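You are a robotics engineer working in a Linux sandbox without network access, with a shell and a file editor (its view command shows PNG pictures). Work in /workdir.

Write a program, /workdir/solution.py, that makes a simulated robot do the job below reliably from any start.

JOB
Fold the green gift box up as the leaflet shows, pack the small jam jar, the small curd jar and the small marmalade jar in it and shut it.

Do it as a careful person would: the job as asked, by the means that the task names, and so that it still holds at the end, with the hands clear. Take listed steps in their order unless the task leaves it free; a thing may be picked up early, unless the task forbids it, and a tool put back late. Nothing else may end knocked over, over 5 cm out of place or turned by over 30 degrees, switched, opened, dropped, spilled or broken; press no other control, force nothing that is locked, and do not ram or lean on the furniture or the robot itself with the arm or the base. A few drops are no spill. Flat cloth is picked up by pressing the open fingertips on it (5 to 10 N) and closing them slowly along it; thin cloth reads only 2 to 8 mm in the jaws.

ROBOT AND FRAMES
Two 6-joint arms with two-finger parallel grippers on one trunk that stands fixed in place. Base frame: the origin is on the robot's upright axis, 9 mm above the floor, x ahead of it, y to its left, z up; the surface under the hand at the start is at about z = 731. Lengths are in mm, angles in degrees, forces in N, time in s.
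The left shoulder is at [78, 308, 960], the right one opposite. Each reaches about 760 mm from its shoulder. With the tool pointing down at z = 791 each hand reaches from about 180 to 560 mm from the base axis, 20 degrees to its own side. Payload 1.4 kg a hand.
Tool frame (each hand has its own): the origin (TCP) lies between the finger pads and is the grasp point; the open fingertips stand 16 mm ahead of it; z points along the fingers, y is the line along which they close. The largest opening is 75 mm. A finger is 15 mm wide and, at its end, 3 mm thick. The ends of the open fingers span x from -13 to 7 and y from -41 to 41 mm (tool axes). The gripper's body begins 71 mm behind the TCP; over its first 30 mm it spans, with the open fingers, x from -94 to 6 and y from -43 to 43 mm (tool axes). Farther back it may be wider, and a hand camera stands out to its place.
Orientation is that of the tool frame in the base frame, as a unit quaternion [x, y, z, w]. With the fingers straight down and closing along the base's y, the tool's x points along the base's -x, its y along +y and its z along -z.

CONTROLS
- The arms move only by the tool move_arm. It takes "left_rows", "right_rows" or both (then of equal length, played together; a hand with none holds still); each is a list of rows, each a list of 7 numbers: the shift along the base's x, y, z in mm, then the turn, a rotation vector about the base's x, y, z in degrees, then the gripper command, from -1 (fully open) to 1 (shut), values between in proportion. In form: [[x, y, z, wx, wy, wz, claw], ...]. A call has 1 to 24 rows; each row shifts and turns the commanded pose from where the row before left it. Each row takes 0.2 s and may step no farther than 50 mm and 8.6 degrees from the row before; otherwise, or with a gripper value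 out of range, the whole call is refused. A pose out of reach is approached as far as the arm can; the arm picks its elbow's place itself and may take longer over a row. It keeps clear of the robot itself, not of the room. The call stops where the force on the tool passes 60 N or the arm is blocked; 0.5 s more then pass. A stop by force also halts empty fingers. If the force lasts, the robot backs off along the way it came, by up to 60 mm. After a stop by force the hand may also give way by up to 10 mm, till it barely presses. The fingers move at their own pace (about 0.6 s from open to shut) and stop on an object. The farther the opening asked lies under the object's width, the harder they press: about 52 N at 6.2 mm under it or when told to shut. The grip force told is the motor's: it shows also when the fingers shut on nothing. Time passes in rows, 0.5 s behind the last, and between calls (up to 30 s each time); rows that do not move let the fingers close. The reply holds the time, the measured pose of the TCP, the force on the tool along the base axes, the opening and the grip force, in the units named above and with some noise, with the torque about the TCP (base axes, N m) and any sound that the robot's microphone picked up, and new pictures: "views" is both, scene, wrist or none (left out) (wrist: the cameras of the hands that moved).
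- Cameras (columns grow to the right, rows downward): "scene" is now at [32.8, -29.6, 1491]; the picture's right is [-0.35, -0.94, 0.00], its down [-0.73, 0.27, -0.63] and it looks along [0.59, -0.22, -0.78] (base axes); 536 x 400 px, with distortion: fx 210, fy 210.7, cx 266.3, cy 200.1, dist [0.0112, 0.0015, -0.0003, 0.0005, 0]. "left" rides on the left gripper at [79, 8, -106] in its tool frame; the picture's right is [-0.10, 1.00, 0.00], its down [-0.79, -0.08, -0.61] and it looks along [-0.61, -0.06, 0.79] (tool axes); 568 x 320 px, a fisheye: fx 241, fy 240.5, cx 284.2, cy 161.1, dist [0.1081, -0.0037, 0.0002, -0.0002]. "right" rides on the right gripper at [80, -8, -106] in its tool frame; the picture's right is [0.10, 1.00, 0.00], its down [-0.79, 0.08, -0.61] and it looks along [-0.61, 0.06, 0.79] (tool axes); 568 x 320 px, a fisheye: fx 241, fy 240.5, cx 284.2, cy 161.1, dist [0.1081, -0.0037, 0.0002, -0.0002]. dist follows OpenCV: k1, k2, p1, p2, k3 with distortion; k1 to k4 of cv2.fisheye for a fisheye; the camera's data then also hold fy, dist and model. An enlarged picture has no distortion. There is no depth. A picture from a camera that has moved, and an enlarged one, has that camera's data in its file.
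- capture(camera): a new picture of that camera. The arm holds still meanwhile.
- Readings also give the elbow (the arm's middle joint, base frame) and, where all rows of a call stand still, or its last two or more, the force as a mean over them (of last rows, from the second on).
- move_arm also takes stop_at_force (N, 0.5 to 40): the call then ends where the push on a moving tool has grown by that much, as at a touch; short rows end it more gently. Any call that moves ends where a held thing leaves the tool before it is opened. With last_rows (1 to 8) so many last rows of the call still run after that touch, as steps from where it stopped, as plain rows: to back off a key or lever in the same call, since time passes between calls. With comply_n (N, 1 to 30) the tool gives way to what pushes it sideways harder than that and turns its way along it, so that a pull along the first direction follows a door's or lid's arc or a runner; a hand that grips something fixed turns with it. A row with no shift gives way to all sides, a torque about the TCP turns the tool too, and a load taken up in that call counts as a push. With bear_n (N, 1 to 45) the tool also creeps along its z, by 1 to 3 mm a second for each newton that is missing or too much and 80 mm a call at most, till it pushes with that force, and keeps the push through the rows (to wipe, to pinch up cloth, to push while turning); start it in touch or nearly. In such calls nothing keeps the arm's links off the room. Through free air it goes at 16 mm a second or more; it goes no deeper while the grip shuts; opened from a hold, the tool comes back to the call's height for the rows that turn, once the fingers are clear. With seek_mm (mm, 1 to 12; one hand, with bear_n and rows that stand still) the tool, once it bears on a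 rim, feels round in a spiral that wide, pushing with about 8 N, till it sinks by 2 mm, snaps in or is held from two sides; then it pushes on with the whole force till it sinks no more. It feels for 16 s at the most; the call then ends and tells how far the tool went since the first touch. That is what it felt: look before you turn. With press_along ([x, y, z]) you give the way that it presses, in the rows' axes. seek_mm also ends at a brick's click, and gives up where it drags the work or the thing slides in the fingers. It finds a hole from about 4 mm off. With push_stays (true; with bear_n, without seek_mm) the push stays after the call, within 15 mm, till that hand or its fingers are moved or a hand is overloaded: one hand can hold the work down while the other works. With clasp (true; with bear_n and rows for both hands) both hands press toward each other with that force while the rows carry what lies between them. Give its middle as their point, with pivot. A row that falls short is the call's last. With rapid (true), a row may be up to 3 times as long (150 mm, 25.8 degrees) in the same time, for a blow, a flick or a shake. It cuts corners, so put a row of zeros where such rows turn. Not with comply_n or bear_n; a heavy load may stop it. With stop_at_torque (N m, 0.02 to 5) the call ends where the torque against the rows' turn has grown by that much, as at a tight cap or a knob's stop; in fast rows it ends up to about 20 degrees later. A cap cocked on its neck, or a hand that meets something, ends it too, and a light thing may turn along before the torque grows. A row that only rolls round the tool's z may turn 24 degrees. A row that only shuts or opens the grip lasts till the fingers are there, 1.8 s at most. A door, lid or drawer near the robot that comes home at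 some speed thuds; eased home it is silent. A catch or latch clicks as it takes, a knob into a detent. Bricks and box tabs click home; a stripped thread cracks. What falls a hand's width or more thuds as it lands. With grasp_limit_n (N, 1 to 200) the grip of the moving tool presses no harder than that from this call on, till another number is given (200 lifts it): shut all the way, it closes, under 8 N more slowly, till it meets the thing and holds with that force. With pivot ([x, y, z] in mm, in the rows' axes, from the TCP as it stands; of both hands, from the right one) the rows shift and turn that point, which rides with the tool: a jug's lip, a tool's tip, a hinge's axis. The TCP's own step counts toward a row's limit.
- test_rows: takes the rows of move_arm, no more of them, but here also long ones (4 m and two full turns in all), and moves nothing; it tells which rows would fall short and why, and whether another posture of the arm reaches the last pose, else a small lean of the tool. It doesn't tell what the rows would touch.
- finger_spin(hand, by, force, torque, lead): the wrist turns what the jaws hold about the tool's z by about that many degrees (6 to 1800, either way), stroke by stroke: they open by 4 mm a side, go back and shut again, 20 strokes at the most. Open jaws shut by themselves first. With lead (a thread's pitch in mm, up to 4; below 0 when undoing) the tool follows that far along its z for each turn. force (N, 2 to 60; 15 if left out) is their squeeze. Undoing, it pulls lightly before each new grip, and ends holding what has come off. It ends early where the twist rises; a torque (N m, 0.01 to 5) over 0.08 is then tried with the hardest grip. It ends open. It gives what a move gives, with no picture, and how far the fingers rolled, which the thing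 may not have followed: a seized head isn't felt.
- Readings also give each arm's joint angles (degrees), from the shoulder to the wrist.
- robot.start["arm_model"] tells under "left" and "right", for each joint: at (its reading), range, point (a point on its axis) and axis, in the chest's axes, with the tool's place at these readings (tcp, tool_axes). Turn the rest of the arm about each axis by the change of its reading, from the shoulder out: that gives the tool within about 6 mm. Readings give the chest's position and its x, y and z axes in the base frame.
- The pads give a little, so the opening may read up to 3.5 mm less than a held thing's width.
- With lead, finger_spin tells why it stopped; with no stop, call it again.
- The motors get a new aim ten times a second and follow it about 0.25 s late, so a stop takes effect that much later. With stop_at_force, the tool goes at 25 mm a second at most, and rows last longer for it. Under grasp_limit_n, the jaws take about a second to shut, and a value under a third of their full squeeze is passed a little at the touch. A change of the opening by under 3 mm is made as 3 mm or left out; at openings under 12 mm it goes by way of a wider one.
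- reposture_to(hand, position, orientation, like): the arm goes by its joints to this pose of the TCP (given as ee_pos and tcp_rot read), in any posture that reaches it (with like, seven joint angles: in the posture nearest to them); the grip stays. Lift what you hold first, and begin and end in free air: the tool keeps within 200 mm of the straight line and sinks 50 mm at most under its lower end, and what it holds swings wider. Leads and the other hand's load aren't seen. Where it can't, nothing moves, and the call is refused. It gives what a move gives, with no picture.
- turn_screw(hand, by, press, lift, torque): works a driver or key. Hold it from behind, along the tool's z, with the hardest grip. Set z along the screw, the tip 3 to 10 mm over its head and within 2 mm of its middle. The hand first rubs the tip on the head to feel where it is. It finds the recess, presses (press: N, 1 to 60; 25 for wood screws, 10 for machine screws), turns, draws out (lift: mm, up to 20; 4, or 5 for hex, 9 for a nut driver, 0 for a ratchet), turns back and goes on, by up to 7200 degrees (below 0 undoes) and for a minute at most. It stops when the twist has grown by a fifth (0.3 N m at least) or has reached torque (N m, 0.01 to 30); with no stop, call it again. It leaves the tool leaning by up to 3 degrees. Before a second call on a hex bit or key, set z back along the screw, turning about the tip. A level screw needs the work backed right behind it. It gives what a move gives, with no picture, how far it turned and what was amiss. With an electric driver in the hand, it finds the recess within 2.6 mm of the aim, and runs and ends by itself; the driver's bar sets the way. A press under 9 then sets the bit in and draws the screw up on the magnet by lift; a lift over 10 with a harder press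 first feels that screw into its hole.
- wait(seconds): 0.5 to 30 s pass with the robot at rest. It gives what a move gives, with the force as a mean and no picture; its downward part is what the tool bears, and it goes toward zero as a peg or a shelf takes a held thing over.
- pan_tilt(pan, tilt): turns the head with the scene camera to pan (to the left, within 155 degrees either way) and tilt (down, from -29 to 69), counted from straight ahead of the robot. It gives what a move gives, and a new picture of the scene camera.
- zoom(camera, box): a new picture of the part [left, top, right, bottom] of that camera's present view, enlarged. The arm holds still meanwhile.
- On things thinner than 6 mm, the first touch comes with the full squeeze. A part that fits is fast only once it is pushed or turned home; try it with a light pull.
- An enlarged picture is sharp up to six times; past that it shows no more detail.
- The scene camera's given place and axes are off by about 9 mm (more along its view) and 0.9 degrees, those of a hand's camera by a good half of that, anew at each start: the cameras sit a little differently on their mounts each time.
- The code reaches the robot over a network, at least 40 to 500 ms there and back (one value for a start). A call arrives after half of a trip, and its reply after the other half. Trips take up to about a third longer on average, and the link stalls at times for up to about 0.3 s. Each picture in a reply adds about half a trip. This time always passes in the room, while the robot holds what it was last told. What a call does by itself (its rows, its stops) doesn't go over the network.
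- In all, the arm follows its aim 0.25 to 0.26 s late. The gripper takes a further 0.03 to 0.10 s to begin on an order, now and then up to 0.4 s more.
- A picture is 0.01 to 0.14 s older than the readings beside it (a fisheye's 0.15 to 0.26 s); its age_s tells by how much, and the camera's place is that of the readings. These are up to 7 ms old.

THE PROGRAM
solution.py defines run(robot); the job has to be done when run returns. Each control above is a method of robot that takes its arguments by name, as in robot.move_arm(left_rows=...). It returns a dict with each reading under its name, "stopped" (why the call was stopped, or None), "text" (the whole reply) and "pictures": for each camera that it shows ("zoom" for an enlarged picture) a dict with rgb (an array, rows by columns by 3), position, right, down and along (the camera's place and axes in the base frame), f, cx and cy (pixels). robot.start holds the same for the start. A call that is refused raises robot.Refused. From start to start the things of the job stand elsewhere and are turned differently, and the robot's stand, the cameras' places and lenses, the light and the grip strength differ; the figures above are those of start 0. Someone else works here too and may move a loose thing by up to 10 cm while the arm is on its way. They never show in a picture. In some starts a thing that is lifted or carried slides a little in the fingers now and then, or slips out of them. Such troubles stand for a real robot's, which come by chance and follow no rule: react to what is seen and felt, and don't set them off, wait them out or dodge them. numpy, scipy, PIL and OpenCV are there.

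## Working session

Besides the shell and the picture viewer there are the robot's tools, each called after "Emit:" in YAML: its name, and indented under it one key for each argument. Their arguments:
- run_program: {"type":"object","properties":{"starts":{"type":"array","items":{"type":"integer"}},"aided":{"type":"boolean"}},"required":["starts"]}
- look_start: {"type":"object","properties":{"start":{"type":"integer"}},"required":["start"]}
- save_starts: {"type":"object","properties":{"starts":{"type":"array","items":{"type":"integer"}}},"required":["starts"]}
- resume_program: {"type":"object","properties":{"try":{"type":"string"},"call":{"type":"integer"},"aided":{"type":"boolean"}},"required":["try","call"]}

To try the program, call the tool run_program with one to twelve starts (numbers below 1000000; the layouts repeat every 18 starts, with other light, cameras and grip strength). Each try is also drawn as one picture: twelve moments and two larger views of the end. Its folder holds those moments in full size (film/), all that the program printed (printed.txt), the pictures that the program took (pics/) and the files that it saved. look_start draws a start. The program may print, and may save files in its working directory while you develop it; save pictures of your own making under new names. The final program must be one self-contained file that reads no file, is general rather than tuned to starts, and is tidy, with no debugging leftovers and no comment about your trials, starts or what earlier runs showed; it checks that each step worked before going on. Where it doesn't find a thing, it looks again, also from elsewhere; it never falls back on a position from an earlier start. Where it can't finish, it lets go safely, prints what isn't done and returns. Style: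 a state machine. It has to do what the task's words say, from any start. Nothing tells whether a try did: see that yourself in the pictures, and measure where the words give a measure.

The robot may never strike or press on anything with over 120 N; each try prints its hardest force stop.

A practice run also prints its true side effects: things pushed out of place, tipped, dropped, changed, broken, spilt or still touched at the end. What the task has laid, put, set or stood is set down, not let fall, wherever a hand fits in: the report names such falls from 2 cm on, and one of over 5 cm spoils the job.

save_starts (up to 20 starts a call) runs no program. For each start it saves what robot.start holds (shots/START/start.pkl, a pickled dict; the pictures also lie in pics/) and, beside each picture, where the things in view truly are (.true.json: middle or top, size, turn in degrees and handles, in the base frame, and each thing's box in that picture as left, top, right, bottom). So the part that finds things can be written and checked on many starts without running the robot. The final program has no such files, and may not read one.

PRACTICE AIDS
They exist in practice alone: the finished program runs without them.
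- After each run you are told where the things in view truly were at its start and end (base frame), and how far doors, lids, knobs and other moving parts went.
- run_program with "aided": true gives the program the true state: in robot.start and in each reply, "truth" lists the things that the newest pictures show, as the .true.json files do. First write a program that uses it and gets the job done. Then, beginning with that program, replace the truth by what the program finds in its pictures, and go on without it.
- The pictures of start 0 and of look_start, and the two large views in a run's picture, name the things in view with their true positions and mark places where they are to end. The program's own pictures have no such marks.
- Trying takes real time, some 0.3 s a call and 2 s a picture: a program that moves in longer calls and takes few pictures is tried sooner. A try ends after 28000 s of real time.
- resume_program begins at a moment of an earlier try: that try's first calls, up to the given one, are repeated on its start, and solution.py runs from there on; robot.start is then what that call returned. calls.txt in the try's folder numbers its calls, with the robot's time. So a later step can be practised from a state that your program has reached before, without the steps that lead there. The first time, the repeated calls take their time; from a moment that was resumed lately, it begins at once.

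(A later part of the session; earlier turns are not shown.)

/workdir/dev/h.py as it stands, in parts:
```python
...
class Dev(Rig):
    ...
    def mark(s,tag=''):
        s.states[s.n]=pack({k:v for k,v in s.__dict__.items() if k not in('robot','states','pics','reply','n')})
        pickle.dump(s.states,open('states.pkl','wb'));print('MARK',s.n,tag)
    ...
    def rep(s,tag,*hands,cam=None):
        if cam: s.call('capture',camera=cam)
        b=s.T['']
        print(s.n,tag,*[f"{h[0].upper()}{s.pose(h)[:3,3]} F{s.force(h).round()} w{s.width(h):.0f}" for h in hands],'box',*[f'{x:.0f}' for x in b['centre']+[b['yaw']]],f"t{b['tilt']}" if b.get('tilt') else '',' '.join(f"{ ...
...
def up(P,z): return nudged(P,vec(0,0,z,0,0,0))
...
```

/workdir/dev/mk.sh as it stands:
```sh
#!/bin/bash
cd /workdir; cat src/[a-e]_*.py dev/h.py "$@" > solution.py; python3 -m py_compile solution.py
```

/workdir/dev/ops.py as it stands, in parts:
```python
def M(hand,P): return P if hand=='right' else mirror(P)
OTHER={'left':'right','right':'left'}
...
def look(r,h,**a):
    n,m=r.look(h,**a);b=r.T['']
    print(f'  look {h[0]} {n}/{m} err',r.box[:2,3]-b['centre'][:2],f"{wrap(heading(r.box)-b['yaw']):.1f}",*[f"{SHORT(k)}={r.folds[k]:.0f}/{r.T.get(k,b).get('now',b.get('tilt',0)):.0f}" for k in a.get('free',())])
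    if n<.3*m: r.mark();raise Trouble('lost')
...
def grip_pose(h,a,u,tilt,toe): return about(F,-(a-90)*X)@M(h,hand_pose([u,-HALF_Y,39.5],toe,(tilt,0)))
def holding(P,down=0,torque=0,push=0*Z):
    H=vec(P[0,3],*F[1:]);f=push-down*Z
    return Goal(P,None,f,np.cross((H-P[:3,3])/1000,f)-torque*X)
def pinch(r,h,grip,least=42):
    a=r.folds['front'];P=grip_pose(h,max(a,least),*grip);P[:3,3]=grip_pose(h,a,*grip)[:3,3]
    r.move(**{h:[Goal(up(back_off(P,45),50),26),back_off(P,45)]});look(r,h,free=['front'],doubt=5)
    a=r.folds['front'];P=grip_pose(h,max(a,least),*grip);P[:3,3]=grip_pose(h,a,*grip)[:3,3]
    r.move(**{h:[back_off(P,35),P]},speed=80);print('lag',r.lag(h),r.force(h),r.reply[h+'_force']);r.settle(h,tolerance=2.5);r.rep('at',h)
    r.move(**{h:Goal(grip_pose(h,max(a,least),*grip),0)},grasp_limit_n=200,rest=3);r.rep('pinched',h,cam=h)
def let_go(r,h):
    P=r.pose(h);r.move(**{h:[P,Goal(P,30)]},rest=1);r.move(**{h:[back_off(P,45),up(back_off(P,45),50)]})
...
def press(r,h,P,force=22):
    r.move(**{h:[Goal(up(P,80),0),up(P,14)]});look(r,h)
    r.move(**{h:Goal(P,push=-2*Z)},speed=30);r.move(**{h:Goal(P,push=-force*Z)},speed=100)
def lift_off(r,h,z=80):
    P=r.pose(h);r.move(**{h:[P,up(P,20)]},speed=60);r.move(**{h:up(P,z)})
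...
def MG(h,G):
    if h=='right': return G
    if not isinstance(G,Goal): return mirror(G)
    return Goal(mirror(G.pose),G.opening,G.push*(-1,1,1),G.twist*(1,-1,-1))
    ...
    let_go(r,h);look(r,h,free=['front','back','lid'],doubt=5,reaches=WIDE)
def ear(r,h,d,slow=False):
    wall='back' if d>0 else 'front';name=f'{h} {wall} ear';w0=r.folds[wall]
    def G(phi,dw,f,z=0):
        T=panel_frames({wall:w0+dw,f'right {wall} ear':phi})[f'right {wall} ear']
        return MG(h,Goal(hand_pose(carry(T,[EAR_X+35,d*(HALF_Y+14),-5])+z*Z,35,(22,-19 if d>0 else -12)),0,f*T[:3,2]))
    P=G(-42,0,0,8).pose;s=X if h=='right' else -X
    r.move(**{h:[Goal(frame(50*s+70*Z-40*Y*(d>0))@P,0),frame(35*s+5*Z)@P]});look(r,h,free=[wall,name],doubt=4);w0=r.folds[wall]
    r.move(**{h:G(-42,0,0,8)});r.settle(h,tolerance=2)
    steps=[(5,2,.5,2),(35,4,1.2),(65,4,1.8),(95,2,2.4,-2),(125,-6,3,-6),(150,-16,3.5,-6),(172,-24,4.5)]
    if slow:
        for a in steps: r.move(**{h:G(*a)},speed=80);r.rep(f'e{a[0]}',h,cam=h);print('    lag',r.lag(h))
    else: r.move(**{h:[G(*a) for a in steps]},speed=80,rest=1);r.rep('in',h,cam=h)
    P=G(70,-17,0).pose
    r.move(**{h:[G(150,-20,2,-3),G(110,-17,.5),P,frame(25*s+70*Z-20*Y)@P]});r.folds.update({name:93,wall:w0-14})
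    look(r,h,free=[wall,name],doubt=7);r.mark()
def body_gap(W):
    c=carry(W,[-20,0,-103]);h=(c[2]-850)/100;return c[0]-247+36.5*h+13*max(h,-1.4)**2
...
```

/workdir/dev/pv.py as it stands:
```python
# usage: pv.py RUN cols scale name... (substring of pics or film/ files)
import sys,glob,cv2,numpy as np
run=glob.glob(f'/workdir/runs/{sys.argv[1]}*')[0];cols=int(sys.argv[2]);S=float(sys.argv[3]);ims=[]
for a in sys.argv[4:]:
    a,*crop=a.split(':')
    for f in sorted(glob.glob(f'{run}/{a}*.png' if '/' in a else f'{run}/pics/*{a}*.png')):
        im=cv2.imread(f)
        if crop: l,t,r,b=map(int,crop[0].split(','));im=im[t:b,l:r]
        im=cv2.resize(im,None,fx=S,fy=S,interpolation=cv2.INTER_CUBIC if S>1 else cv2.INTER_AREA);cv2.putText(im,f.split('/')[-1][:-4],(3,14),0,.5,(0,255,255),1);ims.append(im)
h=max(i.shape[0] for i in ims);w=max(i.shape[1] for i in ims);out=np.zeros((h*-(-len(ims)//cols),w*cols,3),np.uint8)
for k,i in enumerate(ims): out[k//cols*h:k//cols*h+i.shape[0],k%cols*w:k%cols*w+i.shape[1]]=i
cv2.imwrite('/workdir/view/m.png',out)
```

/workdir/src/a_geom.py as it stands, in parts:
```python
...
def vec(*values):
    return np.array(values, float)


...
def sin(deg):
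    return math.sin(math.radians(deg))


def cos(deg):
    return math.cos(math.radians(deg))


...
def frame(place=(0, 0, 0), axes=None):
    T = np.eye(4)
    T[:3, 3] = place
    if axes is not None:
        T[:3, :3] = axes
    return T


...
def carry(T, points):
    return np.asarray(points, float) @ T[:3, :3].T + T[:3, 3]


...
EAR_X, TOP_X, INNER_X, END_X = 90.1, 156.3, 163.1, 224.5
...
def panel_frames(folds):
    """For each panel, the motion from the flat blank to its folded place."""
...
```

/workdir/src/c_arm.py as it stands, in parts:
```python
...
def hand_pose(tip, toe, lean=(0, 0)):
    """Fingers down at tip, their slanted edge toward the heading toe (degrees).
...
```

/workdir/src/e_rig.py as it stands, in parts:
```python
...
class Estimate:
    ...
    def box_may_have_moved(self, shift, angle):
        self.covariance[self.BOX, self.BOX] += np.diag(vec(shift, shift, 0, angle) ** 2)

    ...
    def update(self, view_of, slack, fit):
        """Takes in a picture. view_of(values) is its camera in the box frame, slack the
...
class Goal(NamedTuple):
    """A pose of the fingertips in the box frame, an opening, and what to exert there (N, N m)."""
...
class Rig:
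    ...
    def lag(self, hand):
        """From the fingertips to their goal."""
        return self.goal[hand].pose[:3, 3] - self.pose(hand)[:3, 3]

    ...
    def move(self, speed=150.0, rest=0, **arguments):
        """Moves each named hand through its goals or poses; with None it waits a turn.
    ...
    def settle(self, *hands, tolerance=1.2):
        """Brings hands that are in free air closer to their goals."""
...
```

Emit:
resume_program:
  try: "056_start10"
  call: 185
  aided: true

```text
start 10: the program ran to its end; ended at 340 s after 61 calls; force stops 0; side effects: preserves box is still touched; picture: runs/057_start10/film.png
truly, at the start (base frame, mm): green gift box middle [378.0, 13.0, 750.0], turned -66.0 degrees; small jam jar middle [547.0, 221.0, 768.0], turned -179.0 degrees; green gift box inside top [381.0, 14.0, 751.0], turned -66.0 degrees; small curd jar middle [448.0, 307.0, 768.0], turned 30.0 degrees; small marmalade jar middle [609.0, -188.0, 768.0], turned 60.0 degrees; green gift box right front ear middle [350.0, -124.0, 750.0], turned to -0.0 degrees (shut 90.0, open 0.0); green gift box front wall middle [302.0, -22.0, 750.0], turned to 0.0 degrees (shut 90.0, open 0.0); green gift box right outer wall middle [429.0, -101.0, 750.0], turned to -0.0 degrees (shut 90.0, open 0.0); green gift box right wall top middle [444.0, -133.0, 750.0], turned to -0.0 degrees (shut 90.0, open 0.0); green gift box right inner wall middle [458.0, -164.0, 750.0], turned to -0.0 degrees (shut 90.0, open 0.0); green gift box right back ear middle [498.0, -56.0, 750.0], turned to 0.0 degrees (shut 90.0, open 0.0); green gift box left front ear middle [257.0, 81.0, 750.0], turned to -0.0 degrees (shut 90.0, open 0.0); green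 gift box back wall middle [454.0, 47.0, 750.0], turned to -0.0 degrees (shut 90.0, open 0.0); green gift box left outer wall middle [326.0, 126.0, 750.0], turned to -0.0 degrees (shut 90.0, open 0.0); green gift box left wall top middle [312.0, 158.0, 750.0], turned to -0.0 degrees (shut 90.0, open 0.0); green gift box left back ear middle [406.0, 149.0, 750.0], turned to 0.0 degrees (shut 90.0, open 0.0)
truly, at the end (base frame, mm): green gift box middle [412.0, 8.0, 750.0], turned -89.0 degrees; green gift box inside top [416.0, 8.0, 751.0], turned -89.0 degrees; small marmalade jar middle [460.0, -416.0, 768.0], turned -8.0 degrees; green gift box left outer wall middle [409.0, 133.0, 750.0], turned to 0.0 degrees (shut 90.0, open 0.0); green gift box left front ear middle [340.0, 118.0, 774.0], turned to -5.5 degrees (shut 90.0, open 0.0); green gift box front wall middle [344.0, 6.0, 776.0], turned to 57.0 degrees (shut 90.0, open 0.0); green gift box left back ear middle [480.0, 122.0, 773.0], turned to -3.2 degrees (shut 90.0, open 0.0); green gift box left wall top middle [408.0, 167.0, 750.0], turned to 0.0 degrees (shut 90.0, open 0.0); green gift box right back ear middle [466.0, -83.0, 787.0], turned to 85.3 degrees (shut 90.0, open 0.0); green gift box back wall middle [483.0, 9.0, 775.0], turned to 53.0 degrees (shut 90.0, open 0.0); green gift box right front ear middle [365.0, -81.0, 787.0], turned to 96.9 degrees (shut 90.0, open 0.0); green gift box right outer wall middle [415.0, -117.0, 750.0], turned to 0.3 degrees (shut 90.0, open 0.0); green gift box right wall top middle [416.0, -152.0, 750.0], turned to 0.0 degrees (shut 90.0, open 0.0); green gift box left inner wall middle [408.0, 201.0, 750.0], turned to -0.0 degrees (shut 90.0, open 0.0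); green gift box right inner wall middle [417.0, -186.0, 750.0], turned to -0.0 degrees (shut 90.0, open 0.0); green gift box right lid wing middle [550.0, -94.0, 819.0], turned to -0.8 degrees (shut 90.0, open 0.0)
truly, parts that move: green gift box right front ear turns from 90 (shut) to 0 (open) degrees: -0 at the start, -21.8 to 172 on the way, 96.9 at the end; green gift box front wall turns from 90 (shut) to 0 (open) degrees: 0 at the start, 0 to 144.9 on the way, 57 at the end; green gift box right outer wall turns from 90 (shut) to 0 (open) degrees: -0 at the start, -0 to 0.8 on the way, 0.3 at the end; green gift box right wall top turns from 90 (shut) to 0 (open) degrees: -0 at the start, -0 to -0 on the way, 0 at the end; green gift box right inner wall turns from 90 (shut) to 0 (open) degrees: -0 at the start, -0 to -0 on the way, -0 at the end; green gift box right back ear turns from 90 (shut) to 0 (open) degrees: 0 at the start, -15.5 to 163.5 on the way, 85.3 at the end; green gift box left front ear turns from 90 (shut) to 0 (open) degrees: -0 at the start, -21.8 to 0.1 on the way, -5.5 at the end; green gift box back wall turns from 90 (shut) to 0 (open) degrees: -0 at the start, -0 to 142.5 on the way, 53 at the end
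w26 box 393 13 750 -170  front=76 rfe=-9 back=73 rbe=-3 lfe=-9 lid=-30
193 pinched R[ 30.3 -59.5  37.2] F[-1.  1. -2.] w2 box 393 12 750 -170  front=76 rfe=-9 back=72 rbe=-3 lfe=-9 lid=-30
  look r 195/221 err [ 3.3 -3.4] 0.0 front=77/77 back=69/70 lid=-28/-30
MARK 198 
  look l 241/347 err [ 1.6 -2.2] 0.2
MARK 203 
  look r 187/232 err [ 1.1 -1. ] 0.2 front=76/77 rfe=-8/-9
209 e5 R[122.7 -61.9  20.8] F[-1. -0. -1.] w0 box 411 6 750 -90  rfe=8 lfe=-9 front=77 lbe=-3 back=70 rbe=-3
    lag [ 2.9  4.3 -4.2]
211 e35 R[118.5 -43.6  22.7] F[-1.  1. -1.] w0 box 411 6 750 -90  rfe=27 lfe=-9 front=82 lbe=-3 back=70 rbe=-3
    lag [ 4.   4.4 -4.9]
213 e65 R[109.8 -33.7  23.3] F[-3.  1. -2.] w0 box 411 6 750 -90  rfe=52 lfe=-9 front=86 lbe=-3 back=70 rbe=-3
    lag [ 1.   8.4 -3.2]
215 e95 R[ 89.1 -26.1  25.1] F[-3. -0. -2.] w0 box 411 6 750 -90  rfe=106 lfe=-9 front=74 lbe=-3 rbe=-3 back=70
    lag [ 4.4  6.5 -4.8]
217 e125 R[ 66.6 -34.8  24.4] F[-2. -1. -2.] w0 box 411 6 750 -90  rfe=147 lfe=-9 front=67 lbe=-3 back=70 rbe=-3
    lag [ 8.7  9.1 -4.9]
219 e150 R[ 60.2 -52.2  19.6] F[-1. -2. -2.] w0 box 411 6 750 -90  rfe=172 front=56 lfe=-8 lbe=-3 back=70 rbe=-3
    lag [ 2.9 13.9 -0.5]
221 e172 R[ 59.  -64.9  17.4] F[-2. -3. -3.] w0 box 410 6 750 -90  rfe=172 front=31 lfe=-3 lbe=-3 back=70 rbe=-3
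    lag [-2.7 13.9  2.1]
  look r 300/317 err [ 2.1 -0.8] 0.1 front=57/57 rfe=96/97
MARK 223 
  look r 123/150 err [ 2.  -0.6] 0.1 back=69/70 rbe=-2/-3
232 e5 R[121.2  57.6  21. ] F[ 1. -1.  1.] w0 box 412 8 750 -89  rbe=28 lfe=-6 front=57 lbe=-3 back=89 rfe=97
    lag [ 4.3  1.7 -5.4]
234 e35 R[118.2  38.4  24.1] F[-0. -2. -0.] w0 box 412 8 750 -89  rbe=45 lfe=-6 front=57 lbe=-3 rfe=97 back=89
    lag [ 4.3  3.1 -4.9]
236 e65 R[105.9  22.8  27.6] F[-1. -1. -0.] w0 box 412 8 750 -89  rbe=75 rfe=97 lfe=-6 front=57 lbe=-3 back=84
    lag [ 4.9  5.1 -4.2]
238 e95 R[84.9 19.3 31.6] F[-1. -1. -0.] w0 box 412 8 750 -89  rbe=103 rfe=97 lfe=-6 front=57 lbe=-3 back=77
    lag [ 8.6  3.3 -7.4]
240 e125 R[65.3 33.1 32. ] F[-1.  0. -2.] w0 box 412 8 750 -89  rbe=129 lfe=-6 rfe=97 front=57 back=66 lbe=-3 lid=-30
    lag [10.  -4.2 -9.4]
242 e150 R[58.4 47.6 28.6] F[-2.  1. -3.] w0 box 412 8 750 -89  rbe=147 lfe=-6 back=59 front=57 rfe=97 lbe=-3 lid=-30
    lag [ 4.6 -6.2 -8. ]
244 e172 R[57.3 59.4 23.7] F[-1.  1. -3.] w0 box 412 8 750 -89  rbe=164 back=49 lfe=-6 front=57 lbe=-3 rfe=97 lid=-30
    lag [-1.  -6.  -4.3]
  look r 294/319 err [ 0.5 -2.5] -0.7 back=52/53 rbe=85/85
MARK 246
```

```bash
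cd /workdir && python3 - <<'E'
s=open('dev/ops.py').read()
s=s.replace("+z*Z,35,(22,-19 if d>0 else -12))","+z*Z,*((28,(22,-24)) if d>0 else (35,(22,-12))))")
s=s.replace("steps=[(5,2,.5,2),(35,4,1.2),(65,4,1.8),(95,2,2.4,-2),(125,-6,3,-6),(150,-16,3.5,-6),(172,-24,4.5)]","steps=[(5,2,.4),(35,6,.9),(65,6,1.3,-2),(95,2,1.7,-5),(125,-6,2.2,-9),(150,-14,2.8,-8),(174,-20,3.6+(d>0),-2)]")
open('dev/ops.py','w').write(s)
E
cat >> dev/ops.py <<'E'
def ears(r,h):
    o=OTHER[h]
    r.move(**{h:M(h,hand_pose((170,-60,110),60,(20,-10)))})
    press(r,o,M(h,hand_pose((-55,-5,4),90,(-16,-15))),18)
    ear(r,h,-1);ear(r,h,1);lift_off(r,o,110);r.estimate.box_may_have_moved(3,1)
HOLD=(45,32,180)
def side_point(angles,c,off=-3.5,v=-10):
    T=panel_frames(dict(zip(('right outer','right top','right inner'),angles)))['right inner']
    return carry(T,[INNER_X+c,v,off]),T[:3,2]
def side_stroke(r,h,slow=False):
    o=OTHER[h];names=[f'{h} {n}' for n in ('outer','top','inner')]
    P=M(h,hand_pose((END_X+25,-10,9),90,(45,-15)));r.move(**{h:[Goal(up(P,90),0),up(P,15)]})
    pinch(r,o,HOLD);H=grip_pose(o,90,*HOLD);r.move(**{o:[holding(H,2,.06),up(H,22)]});r.folds['front']=90
    r.move(**{h:[P,M(h,hand_pose((END_X-16,-10,9),90,(45,-15)))]},speed=100);r.rep('under',h,o,cam=h)
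    r.move(**{o:[holding(H,2,.06),holding(H,14,.06)]},speed=80);r.rep('down',h,o,cam=h);r.mark()
    def G(a,c,f,lean):
        p,n=side_point(a,c);return MG(h,Goal(hand_pose(p,90,lean),0,f*n))
    steps=[((15,5,5),45,.4,(48,-15)),((40,10,10),42,.7,(50,-15)),((70,15,15),42,1,(50,-20)),((88,30,27),42,1.5,(45,-25)),((88,52,45),42,2,(30,-25)),((88,72,62),42,2.5,(10,-25))]
    for a in steps:
        r.move(**{h:G(*a)},speed=100);r.folds.update(zip(names,a[0]));r.rep(f's{a[0]}',h,cam='scene');print('    lag',r.lag(h),r.lag(o))
    back=[((80,62,50),42,1,(30,-25)),((65,50,40),42,.3,(45,-25)),((47,38,30),42,0,(50,-20)),((30,30,22),42,0,(50,-20))]
    r.move(**{h:[G(*a) for a in back]});r.folds.update(zip(names,(46,37,30)));look(r,h,free=names,doubt=6);r.mark()
E
cat > dev/e36.py <<'E'
def run(robot):
    r=Dev(robot,('057_start10',246))
    lift_off(r,'left',110);r.estimate.box_may_have_moved(3,1)
    ears(r,'left');r.mark()
    side_stroke(r,'left')
E
dev/mk.sh dev/ops.py dev/e36.py && python3 dev/dry.py | grep -v "~~ ear "
```

```text
  ~~ press 251 [55. -5.  4.] r.f-:rfe 0
  ~~ press 252 [55. -5.  4.] r.f-:rfe 0
MARK 260 
MARK 267 
  ~~ lift_off 267 [55. -5. 24.] r.f-:rfe 2
MARK 269 
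  ~~ pinch 270 [  69. -107.   54.] r.aimgap 22, r.jm 11, r.gap -2
  ~~ pinch 272 [ 45. -79.  27.] r.jm 12, r.gap -1
  ~~ pinch 273 [ 45. -79.  27.] r.aimgap 16, r.gap 16, r.f+:front 0, r.f-:front 0
  ~~ side_stroke 275 [ 45. -52.  62.] r.f+:front 1
  ~~ side_stroke 278 [ 45. -52.  40.] r.f+:front 0, r.f-:front 0
MARK 280 
  ~~ side_stroke 284 [-113.  -10.  110.] l.f+:li 2, l.f-:li 2
  ~~ side_stroke 286 [-61. -10.  99.] l.f+:li 0, l.f-:li 0
  ~~ side_stroke 288 [-48. -10.  70.] l.f+:li 0, l.f-:li 0
  ~~ side_stroke 290 [-55. -10.  42.] l.f+:li 0, l.f-:li 0, .hands 39
MARK 294 
calls to 294
```

```bash
cd /workdir && python3 - <<'E'
s=open('dev/ops.py').read()
a=s.index("def pinch(");b=s.index("def let_go")
s=s[:a]+'''def pinch(r,h,grip):
    def at():
        P=grip_pose(h,92,*grip);a=r.folds['front'];return frame((0,-55*cos(a)-1.5,63*sin(a)-63))@P
    r.move(**{h:[Goal(up(at(),95),36),up(at(),45)]});look(r,h,free=['front'],doubt=5)
    r.move(**{h:[up(at(),35),at()]},speed=100)
    r.move(**{h:Goal(at(),0)},grasp_limit_n=200,rest=2);r.rep('pinched',h,cam=h)
'''+s[b:]
s=s.replace("hand_pose((-55,-5,4),90,(-16,-15))","hand_pose((-38,-5,4),90,(-16,-15))")
open('dev/ops.py','w').write(s)
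E
dev/mk.sh dev/ops.py dev/e36.py && python3 dev/dry.py | grep -v "~~ ear .*[^s] [0-9]*$"
```

```text
MARK 260 
  ~~ ear 263 [-56.  58.  15.] l.f+:lbe 0, l.f-:lbe 0, .hands 31
  ~~ ear 265 [-133.   25.  105.] .hands 34
MARK 267 
MARK 269 
  ~~ pinch 272 [ 45. -92.  20.] r.f-:rfe 1
  ~~ pinch 273 [ 45. -92.  20.] r.f+:front 0, r.f-:front 0, r.f-:rfe 2
  ~~ side_stroke 278 [ 45. -52.  40.] r.f+:front 0, r.f-:front 0
MARK 280 
  ~~ side_stroke 284 [-113.  -10.  110.] l.f+:li 2, l.f-:li 2
  ~~ side_stroke 286 [-61. -10.  99.] l.f+:li 0, l.f-:li 0
  ~~ side_stroke 288 [-48. -10.  70.] l.f+:li 0, l.f-:li 0
  ~~ side_stroke 290 [-55. -10.  42.] l.f+:li 0, l.f-:li 0, .hands 39
MARK 294 
calls to 294
```

Emit:
resume_program:
  try: "057_start10"
  call: 246
  aided: true

```text
start 10: the program crashed; ended at 383 s after 26 calls; force stops 0; side effects: preserves box is still touched; picture: runs/058_start10/film.png
truly, at the start (base frame, mm): green gift box middle [378.0, 13.0, 750.0], turned -66.0 degrees; small jam jar middle [547.0, 221.0, 768.0], turned -179.0 degrees; green gift box inside top [381.0, 14.0, 751.0], turned -66.0 degrees; small curd jar middle [448.0, 307.0, 768.0], turned 30.0 degrees; small marmalade jar middle [609.0, -188.0, 768.0], turned 60.0 degrees; green gift box right front ear middle [350.0, -124.0, 750.0], turned to -0.0 degrees (shut 90.0, open 0.0); green gift box front wall middle [302.0, -22.0, 750.0], turned to 0.0 degrees (shut 90.0, open 0.0); green gift box right outer wall middle [429.0, -101.0, 750.0], turned to -0.0 degrees (shut 90.0, open 0.0); green gift box right wall top middle [444.0, -133.0, 750.0], turned to -0.0 degrees (shut 90.0, open 0.0); green gift box right inner wall middle [458.0, -164.0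, 750.0], turned to -0.0 degrees (shut 90.0, open 0.0); green gift box right back ear middle [498.0, -56.0, 750.0], turned to 0.0 degrees (shut 90.0, open 0.0); green gift box left front ear middle [257.0, 81.0, 750.0], turned to -0.0 degrees (shut 90.0, open 0.0); green gift box back wall middle [454.0, 47.0, 750.0], turned to -0.0 degrees (shut 90.0, open 0.0); green gift box left outer wall middle [326.0, 126.0, 750.0], turned to -0.0 degrees (shut 90.0, open 0.0); green gift box left wall top middle [312.0, 158.0, 750.0], turned to -0.0 degrees (shut 90.0, open 0.0); green gift box left back ear middle [406.0, 149.0, 750.0], turned to 0.0 degrees (shut 90.0, open 0.0)
truly, at the end (base frame, mm): green gift box middle [416.0, -6.0, 750.0], turned -96.0 degrees; small jam jar middle [500.0, 449.0, 768.0], turned -150.0 degrees; green gift box inside top [420.0, -6.0, 751.0], turned -96.0 degrees; small curd jar middle [418.0, 444.0, 768.0], turned 31.0 degrees; green gift box right front ear middle [357.0, -87.0, 787.0], turned to 96.7 degrees (shut 90.0, open 0.0); green gift box front wall middle [347.0, 2.0, 775.0], turned to 56.0 degrees (shut 90.0, open 0.0); green gift box right back ear middle [444.0, -101.0, 785.0], turned to 85.1 degrees (shut 90.0, open 0.0); green gift box right outer wall middle [402.0, -130.0, 750.0], turned to 0.1 degrees (shut 90.0, open 0.0); green gift box back wall middle [476.0, -12.0, 780.0], turned to 72.8 degrees (shut 90.0, open 0.0); green gift box left front ear middle [376.0, 88.0, 787.0], turned to 93.8 degrees (shut 90.0, open 0.0); green gift box left back ear middle [486.0, 100.0, 779.0], turned to 4.8 degrees (shut 90.0, open 0.0); green gift box right wall top middle [398.0, -165.0, 750.0], turned to 0.0 degrees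 (shut 90.0, open 0.0); green gift box left wall top middle [433.0, 153.0, 750.0], turned to 0.0 degrees (shut 90.0, open 0.0); green gift box left lid wing middle [533.0, 87.0, 844.0], turned to -0.7 degrees (shut 90.0, open 0.0); green gift box left outer wall middle [429.0, 119.0, 750.0], turned to 0.0 degrees (shut 90.0, open 0.0); green gift box left inner wall middle [437.0, 187.0, 750.0], turned to -0.0 degrees (shut 90.0, open 0.0)
truly, parts that move: green gift box right front ear turns from 90 (shut) to 0 (open) degrees: -0 at the start, -8.7 to 172 on the way, 96.7 at the end; green gift box front wall turns from 90 (shut) to 0 (open) degrees: 0 at the start, 0 to 87.9 on the way, 56 at the end; green gift box right outer wall turns from 90 (shut) to 0 (open) degrees: -0 at the start, -0 to 0.8 on the way, 0.1 at the end; green gift box right wall top turns from 90 (shut) to 0 (open) degrees: -0 at the start, -0 to -0 on the way, 0 at the end; green gift box right inner wall turns from 90 (shut) to 0 (open) degrees: -0 at the start, -0 to -0 on the way, -0 at the end; green gift box right back ear turns from 90 (shut) to 0 (open) degrees: 0 at the start, -3.3 to 163.5 on the way, 85.1 at the end; green gift box left front ear turns from 90 (shut) to 0 (open) degrees: -0 at the start, -8.7 to 172 on the way, 93.8 at the end; green gift box back wall turns from 90 (shut) to 0 (open) degrees: -0 at the start, -0 to 88.9 on the way, 72.8 at the end
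  look r 231/273 err [1.  0.6] 0.4
  look l 169/185 err [ 0.5 -0.4] 0.3 front=58/57 lfe=-5/-6
259 in L[-64.2 -60.2  15.7] F[ 6. -1. -8.] w0 box 413 8 750 -89  lfe=172 rfe=97 front=32 rbe=85 back=54 lbe=-3
  look l 248/280 err [0.8 0.7] 0.4 front=57/56 lfe=93/94
MARK 261 
  look l 160/199 err [0.9 0.6] 0.2 back=52/54 lbe=-3/-3
270 in L[-66.7  62.7  12.7] F[ 4.  2. -4.] w0 box 416 -6 750 -96  lbe=5 rfe=97 front=56 rbe=85 back=73 lfe=94
  look l 18/337 err [-2.1 14.6] 7.2 back=49/73 lbe=93/5
MARK 272 
Traceback (most recent call last):
  File "solution.py", line 987, in run
    ears(r,'left');r.mark()
    ~~~~^^^^^^^^^^
  File "solution.py", line 966, in ears
    ear(r,h,-1);ear(r,h,1);lift_off(r,o,110);r.estimate.box_may_have_moved(3,1)
                ~~~^^^^^^^
  File "solution.py", line 954, in ear
    look(r,h,free=[wall,name],doubt=7);r.mark()
    ~~~~^^^^^^^^^^^^^^^^^^^^^^^^^^^^^^
  File "solution.py", line 839, in look
    if n<.3*m: r.mark();raise Trouble('lost')
                        ^^^^^^^^^^^^^^^^^^^^^
<run_path>.Trouble: lost
```

```bash
cd /workdir && python3 - <<'E'
s=open('dev/ops.py').read()
a=s.index("def ear(");b=s.index("def body_gap")
s=s[:a]+'''def ear(r,h,d):
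    wall='back' if d>0 else 'front';name=f'{h} {wall} ear'
    def G(u,v,z=17,phi=0,f=0):
        return MG(h,Goal(hand_pose((u,d*v,z),*((28,(22,-24)) if d>0 else (35,(22,-12)))),0,f*vec(-sin(phi),-d*cos(phi),0)))
    def v0(): return 73+7*d+60*cos(r.folds[wall])
    r.move(**{h:[G(180,v0()-20-20*d,90),G(165,v0(),25)]});look(r,h,free=[wall,name],doubt=4)
    r.move(**{h:[G(150,v0()),G(125,v0())]});r.settle(h,tolerance=2.5)
    r.move(**{h:[G(124,58,17,5,.5),G(121,40,17,35,.9),G(109,25,17,65,1.3),G(92,20,17,95,1.7),G(74,26,17,125,2.2),G(62,40,17,150,2.8),G(56,52,17,174,4+d/2)]},speed=80,rest=1);r.rep('in',h,cam=h)
    r.move(**{h:[G(64,40,20,150,1.5),G(85,24,22),G(110,28,25),G(135,28-20*d,95)]});r.folds.update({name:93,wall:56})
    look(r,h,free=[wall,name],doubt=7);r.mark()
'''+s[b:]
open('dev/ops.py','w').write(s)
E
dev/mk.sh dev/ops.py dev/e36.py && python3 dev/dry.py | grep " ear "
```

```text
  ~~ ear 256 [-56. -52.  17.] l.f+:lfe 0, l.f-:lfe 0
  ~~ ear 263 [-56.  52.  17.] l.f+:lbe 0, l.f-:lbe 2, .hands 32
  ~~ ear 265 [-135.    8.   95.] .hands 34
```

Emit:
resume_program:
  try: "057_start10"
  call: 246
  aided: true

```text
start 10: the program ran to its end; ended at 419 s after 50 calls; force stops 0; side effects: preserves box front is still touched; picture: runs/059_start10/film.png
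truly, at the start (base frame, mm): green gift box middle [378.0, 13.0, 750.0], turned -66.0 degrees; small jam jar middle [547.0, 221.0, 768.0], turned -179.0 degrees; green gift box inside top [381.0, 14.0, 751.0], turned -66.0 degrees; small curd jar middle [448.0, 307.0, 768.0], turned 30.0 degrees; small marmalade jar middle [609.0, -188.0, 768.0], turned 60.0 degrees; green gift box right front ear middle [350.0, -124.0, 750.0], turned to -0.0 degrees (shut 90.0, open 0.0); green gift box front wall middle [302.0, -22.0, 750.0], turned to 0.0 degrees (shut 90.0, open 0.0); green gift box right outer wall middle [429.0, -101.0, 750.0], turned to -0.0 degrees (shut 90.0, open 0.0); green gift box right wall top middle [444.0, -133.0, 750.0], turned to -0.0 degrees (shut 90.0, open 0.0); green gift box right inner wall middle [458.0, -164.0, 750.0], turned to -0.0 degrees (shut 90.0, open 0.0); green gift box right back ear middle [498.0, -56.0, 750.0], turned to 0.0 degrees (shut 90.0, open 0.0); green gift box left front ear middle [257.0, 81.0, 750.0], turned to -0.0 degrees (shut 90.0, open 0.0); green gift box back wall middle [454.0, 47.0, 750.0], turned to -0.0 degrees (shut 90.0, open 0.0); green gift box left outer wall middle [326.0, 126.0, 750.0], turned to -0.0 degrees (shut 90.0, open 0.0); green gift box left wall top middle [312.0, 158.0, 750.0], turned to -0.0 degrees (shut 90.0, open 0.0); green gift box left back ear middle [406.0, 149.0, 750.0], turned to 0.0 degrees (shut 90.0, open 0.0)
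truly, at the end (base frame, mm): green gift box middle [411.0, 6.0, 750.0], turned -89.0 degrees; small jam jar middle [500.0, 449.0, 768.0], turned -150.0 degrees; green gift box inside top [415.0, 6.0, 751.0], turned -89.0 degrees; small curd jar middle [418.0, 444.0, 768.0], turned 31.0 degrees; small marmalade jar middle [460.0, -416.0, 768.0], turned -8.0 degrees; green gift box right front ear middle [383.0, -82.0, 780.0], turned to 96.8 degrees (shut 90.0, open 0.0); green gift box front wall middle [360.0, 5.0, 781.0], turned to 90.1 degrees (shut 90.0, open 0.0); green gift box left inner wall middle [408.0, 200.0, 751.0], turned to -0.2 degrees (shut 90.0, open 0.0); green gift box left wall top middle [409.0, 166.0, 751.0], turned to -0.0 degrees (shut 90.0, open 0.0); green gift box left outer wall middle [409.0, 131.0, 750.0], turned to 0.8 degrees (shut 90.0, open 0.0); green gift box right outer wall middle [413.0, -119.0, 750.0], turned to 0.6 degrees (shut 90.0, open 0.0); green gift box left front ear middle [381.0, 94.0, 780.0], turned to 93.2 degrees (shut 90.0, open 0.0); green gift box right back ear middle [462.0, -85.0, 787.0], turned to 85.1 degrees (shut 90.0, open 0.0); green gift box left back ear middle [459.0, 98.0, 787.0], turned to 86.0 degrees (shut 90.0, open 0.0); green gift box back wall middle [480.0, 7.0, 776.0], turned to 56.3 degrees (shut 90.0, open 0.0); green gift box right wall top middle [413.0, -154.0, 750.0], turned to 0.0 degrees (shut 90.0, open 0.0)
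truly, parts that move: green gift box right front ear turns from 90 (shut) to 0 (open) degrees: -0 at the start, -0 to 96.9 on the way, 96.8 at the end; green gift box front wall turns from 90 (shut) to 0 (open) degrees: 0 at the start, 0 to 90.5 on the way, 90.1 at the end; green gift box right outer wall turns from 90 (shut) to 0 (open) degrees: -0 at the start, -0 to 0.8 on the way, 0.6 at the end; green gift box right wall top turns from 90 (shut) to 0 (open) degrees: -0 at the start, -0 to -0 on the way, 0 at the end; green gift box right inner wall turns from 90 (shut) to 0 (open) degrees: -0 at the start, -0 to -0 on the way, 0 at the end; green gift box right back ear turns from 90 (shut) to 0 (open) degrees: 0 at the start, 0 to 85.3 on the way, 85.1 at the end; green gift box left front ear turns from 90 (shut) to 0 (open) degrees: -0 at the start, -5.5 to 172 on the way, 93.2 at the end; green gift box back wall turns from 90 (shut) to 0 (open) degrees: -0 at the start, -0 to 56.3 on the way, 56.3 at the end
  look r 226/266 err [1.2 0.1] 0.3
  look l 185/210 err [1.6 0.2] 0.3 front=58/57 lfe=-5/-6
259 in L[-59.3 -61.   20.2] F[ 5. -2. -5.] w0 box 412 8 750 -89  lfe=172 rfe=97 front=39 rbe=85 back=53 lbe=-3
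  look l 255/283 err [1.7 0.2] 0.4 front=58/57 lfe=93/94
MARK 261 
  look l 128/147 err [2.  0.1] 0.2 back=53/53 lbe=-3/-3
267 in L[-57.1  77.3  36.9] F[ 4.  3. -4.] w0 box 413 7 750 -89  lbe=161 rfe=97 front=57 back=37 rbe=85 lid=-30 lfe=94
  look l 280/306 err [1.1 1.3] 0.2 back=52/53 lbe=86/86
MARK 269 
MARK 271 
  look r 230/247 err [0.7 3.5] 0.1 front=57/57
277 pinched R[ 32.3 -73.9  44.4] F[-2.  0. -8.] w3 box 389 15 750 -89  rfe=97 front=90 rbe=85 back=56 lfe=94
280 under L[-215.2   -7.4   10.5] F[ 3. -1. -2.] w0 R[ 45.2 -53.2  64.6] F[-1.  0. -0.] w3 box 409 -1 761 -89 t8 rfe=97 front=83 lo=3 rbe=85 back=56 lfe=94 lbe=86
282 down L[-214.    -7.7   10.5] F[ 2. -1. -1.] w0 R[ 44.5 -52.3  43. ] F[ -1.   0. -18.] w3 box 411 6 750 -89  rfe=97 front=90 rbe=85 back=56 lfe=94 lbe=86
MARK 282 
284 s(15, 5, 5) L[-203.1  -10.1   40.7] F[ 1. -1. -1.] w0 box 411 6 750 -89  rfe=97 front=90 rbe=85 lfe=94 back=56 lbe=86
    lag [-0.3  0.1 -6.1] [ 1.4  1.2 -3.4]
286 s(40, 10, 10) L[-169.7   -9.3   88. ] F[ 1. -1. -1.] w0 box 411 6 750 -89  rfe=97 front=90 rbe=85 lfe=94 lbe=86 back=56
    lag [-1.6 -0.7 -6.9] [ 1.4  1.2 -3.4]
288 s(70, 15, 15) L[-114.3   -9.7  115. ] F[ 3.  1. -3.] w0 box 411 6 750 -89  rfe=97 front=90 lfe=94 rbe=85 lbe=86 back=56
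    lag [ 1.2 -0.3 -5.3] [ 1.4  1.2 -3.4]
290 s(88, 30, 27) L[-61.3 -11.4 103.7] F[ 3.  1. -4.] w0 box 411 6 750 -89  rfe=97 front=90 lfe=94 lbe=86 rbe=85 back=56
    lag [ 0.5  1.4 -5. ] [ 1.5  1.2 -3.4]
292 s(88, 52, 45) L[-55.9 -13.8  66.6] F[ 2.  1. -4.] w0 box 411 6 750 -89  rfe=97 lfe=94 front=90 lbe=86 rbe=85 back=56
    lag [7.9 3.8 3.5] [ 1.4  1.2 -3.4]
294 s(88, 72, 62) L[-73.  -16.3  36.9] F[ 1. -0. -3.] w0 box 411 6 750 -89  lfe=93 rfe=97 front=90 lbe=86 rbe=85 back=56
    lag [18.4  6.3  5.5] [ 1.4  1.2 -3.4]
  look l 74/232 err [1.8 4. ] -0.0 lo=49/1 lt=33/-0 li=26/-0
MARK 296
```

```bash
cd /workdir && python3 - <<'E'
s=open('dev/ops.py').read()
s=s.replace("f*vec(-sin(phi),-d*cos(phi),0)","f*vec(-sin(phi),-d*cos(phi),.75*min(0,cos(phi)))").replace("174,4+d/2)","174,3.4+d*.4)")
s=s.replace("[holding(H,2,.06),up(H,22)]","[holding(H,2,.06),up(grip_pose(o,82,*HOLD),30)]")
open('dev/ops.py','w').write(s)
E
cat > dev/e37.py <<'E'
def run(robot):
    r=Dev(robot,('059_start10',271))
    side_stroke(r,'left')
E
dev/mk.sh dev/ops.py dev/e37.py && python3 dev/dry.py | grep "gap\|jm"
```

```text
(no output)
```

Emit:
resume_program:
  try: "059_start10"
  call: 271
  aided: true

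```text
start 10: the program ran to its end; ended at 418 s after 25 calls; force stops 0; side effects: preserves box front is still touched; picture: runs/060_start10/film.png
truly, at the start (base frame, mm): green gift box middle [378.0, 13.0, 750.0], turned -66.0 degrees; small jam jar middle [547.0, 221.0, 768.0], turned -179.0 degrees; green gift box inside top [381.0, 14.0, 751.0], turned -66.0 degrees; small curd jar middle [448.0, 307.0, 768.0], turned 30.0 degrees; small marmalade jar middle [609.0, -188.0, 768.0], turned 60.0 degrees; green gift box right front ear middle [350.0, -124.0, 750.0], turned to -0.0 degrees (shut 90.0, open 0.0); green gift box front wall middle [302.0, -22.0, 750.0], turned to 0.0 degrees (shut 90.0, open 0.0); green gift box right outer wall middle [429.0, -101.0, 750.0], turned to -0.0 degrees (shut 90.0, open 0.0); green gift box right wall top middle [444.0, -133.0, 750.0], turned to -0.0 degrees (shut 90.0, open 0.0); green gift box right inner wall middle [458.0, -164.0, 750.0], turned to -0.0 degrees (shut 90.0, open 0.0); green gift box right back ear middle [498.0, -56.0, 750.0], turned to 0.0 degrees (shut 90.0, open 0.0); green gift box left front ear middle [257.0, 81.0, 750.0], turned to -0.0 degrees (shut 90.0, open 0.0); green gift box back wall middle [454.0, 47.0, 750.0], turned to -0.0 degrees (shut 90.0, open 0.0); green gift box left outer wall middle [326.0, 126.0, 750.0], turned to -0.0 degrees (shut 90.0, open 0.0); green gift box left wall top middle [312.0, 158.0, 750.0], turned to -0.0 degrees (shut 90.0, open 0.0); green gift box left back ear middle [406.0, 149.0, 750.0], turned to 0.0 degrees (shut 90.0, open 0.0)
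truly, at the end (base frame, mm): green gift box middle [409.0, 0.0, 750.0], turned -90.0 degrees; small jam jar middle [500.0, 449.0, 768.0], turned -150.0 degrees; green gift box inside top [413.0, 0.0, 751.0], turned -90.0 degrees; small curd jar middle [418.0, 444.0, 768.0], turned 31.0 degrees; small marmalade jar middle [460.0, -416.0, 768.0], turned -8.0 degrees; green gift box right front ear middle [380.0, -87.0, 779.0], turned to 96.8 degrees (shut 90.0, open 0.0); green gift box front wall middle [358.0, 0.0, 781.0], turned to 91.5 degrees (shut 90.0, open 0.0); green gift box left inner wall middle [409.0, 121.0, 831.0], turned to 37.2 degrees (shut 90.0, open 0.0); green gift box left wall top middle [409.0, 135.0, 800.0], turned to 32.3 degrees (shut 90.0, open 0.0); green gift box left outer wall middle [409.0, 114.0, 773.0], turned to 48.7 degrees (shut 90.0, open 0.0); green gift box right outer wall middle [409.0, -125.0, 750.0], turned to 0.5 degrees (shut 90.0, open 0.0); green gift box right back ear middle [458.0, -92.0, 787.0], turned to 85.1 degrees (shut 90.0, open 0.0); green gift box left front ear middle [381.0, 88.0, 779.0], turned to 93.5 degrees (shut 90.0, open 0.0); green gift box left back ear middle [459.0, 93.0, 787.0], turned to 80.3 degrees (shut 90.0, open 0.0); green gift box back wall middle [478.0, 0.0, 776.0], turned to 56.2 degrees (shut 90.0, open 0.0); green gift box right wall top middle [409.0, -160.0, 750.0], turned to 0.0 degrees (shut 90.0, open 0.0)
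truly, parts that move: green gift box right front ear turns from 90 (shut) to 0 (open) degrees: -0 at the start, -0 to 96.9 on the way, 96.8 at the end; green gift box front wall turns from 90 (shut) to 0 (open) degrees: 0 at the start, 0 to 91.5 on the way, 91.5 at the end; green gift box right outer wall turns from 90 (shut) to 0 (open) degrees: -0 at the start, -0 to 0.6 on the way, 0.5 at the end; green gift box right wall top turns from 90 (shut) to 0 (open) degrees: -0 at the start, -0 to -0 on the way, 0 at the end; green gift box right inner wall turns from 90 (shut) to 0 (open) degrees: -0 at the start, -0 to -0 on the way, -0 at the end; green gift box right back ear turns from 90 (shut) to 0 (open) degrees: 0 at the start, 0 to 85.3 on the way, 85.1 at the end; green gift box left front ear turns from 90 (shut) to 0 (open) degrees: -0 at the start, -5.5 to 172 on the way, 93.5 at the end; green gift box back wall turns from 90 (shut) to 0 (open) degrees: -0 at the start, -0 to 56.2 on the way, 56.2 at the end
  look r 230/245 err [1.7 2.6] -0.0 front=57/57
277 pinched R[ 33.3 -73.6  42.6] F[-2. -0. -6.] w3 box 391 14 750 -89  rfe=97 front=90 rbe=85 back=55 lfe=94
280 under L[-216.    -5.9   10.8] F[ 3. -0. -2.] w0 R[ 44.4 -59.8  71.7] F[-1.  1. -2.] w2 box 410 0 765 -90 t13 rfe=97 front=70 lo=3 rbe=85 lfe=94 back=55 lbe=86
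282 down L[-216.1   -5.7   10.5] F[ 3. -1. -2.] w0 R[ 48.9 -56.   41.3] F[ -2.   0. -17.] w3 box 409 0 750 -90  li=3 rfe=97 front=92 lt=3 rbe=85 lo=3 back=55 lfe=94 lbe=86
MARK 282 
284 s(15, 5, 5) L[-209.8   -6.    37.2] F[ 3. -1. -1.] w0 box 409 0 750 -90  li=7 rfe=97 front=92 lt=8 rbe=85 lo=10 back=55 lfe=94 lbe=86
    lag [ 6.4 -4.  -2.6] [-3.9  4.3 -1.9]
286 s(40, 10, 10) L[-173.7   -6.7   85.2] F[ 2. -1. -1.] w0 box 409 0 750 -90  li=10 rfe=97 front=92 lt=11 lo=35 rbe=85 lfe=94 back=55 lbe=86
    lag [ 2.4 -3.3 -4.1] [-3.9  4.3 -1.9]
288 s(70, 15, 15) L[-115.3  -10.   113.2] F[ 3.  0. -2.] w0 box 409 0 750 -90  li=7 rfe=97 front=92 lt=8 lo=69 lfe=94 rbe=85 lbe=86 back=55
    lag [ 2.2  0.  -3.5] [-3.9  4.3 -1.9]
290 s(88, 30, 27) L[-66.6 -10.2 100.6] F[ 5.  1. -4.] w0 box 409 0 750 -90  li=13 lt=17 rfe=97 front=92 lo=90 lfe=94 lbe=91 rbe=85 back=55
    lag [ 5.9  0.2 -2. ] [-3.9  4.3 -1.9]
292 s(88, 52, 45) L[-47.8  -9.7  77. ] F[ 2.  1. -7.] w0 box 409 0 750 -90  li=13 lt=64 rfe=97 front=92 lo=90 lfe=94 lbe=94 rbe=85 back=56
    lag [-0.2 -0.3 -6.9] [-3.9  4.3 -1.9]
294 s(88, 72, 62) L[-55.9  -8.   50.1] F[-1.  1. -7.] w0 box 409 0 750 -90  li=75 lt=58 lfe=94 lo=89 rfe=97 front=91 lbe=91 rbe=85 back=56
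    lag [ 1.4 -2.  -7.7] [-3.9  4.3 -1.9]
  look l 62/172 err [3.8 8.5] 0.8 lo=53/49 lt=40/32 li=32/37
MARK 296
```

```bash
cd /workdir && ls runs/060_start10/pics | grep png | tr '\n' ' '; python3 dev/pv.py 060 3 2 scene:90,110,330,300; cp view/m.png view/a.png; python3 dev/pv.py 060 3 0.85 left; python3 - <<'E'
import cv2,numpy as np
a=cv2.imread('/workdir/view/a.png');b=cv2.imread('/workdir/view/m.png');w=max(a.shape[1],b.shape[1])
cv2.imwrite('/workdir/view/m.png',np.concatenate([np.pad(i,((0,0),(0,w-i.shape[1]),(0,0))) for i in (a,b)]))
E
```

```text
322_right.png 325_right.png 329_left.png 331_left.png 333_scene.png 335_scene.png 337_scene.png 339_scene.png 341_scene.png 343_scene.png 345_left.png 
```

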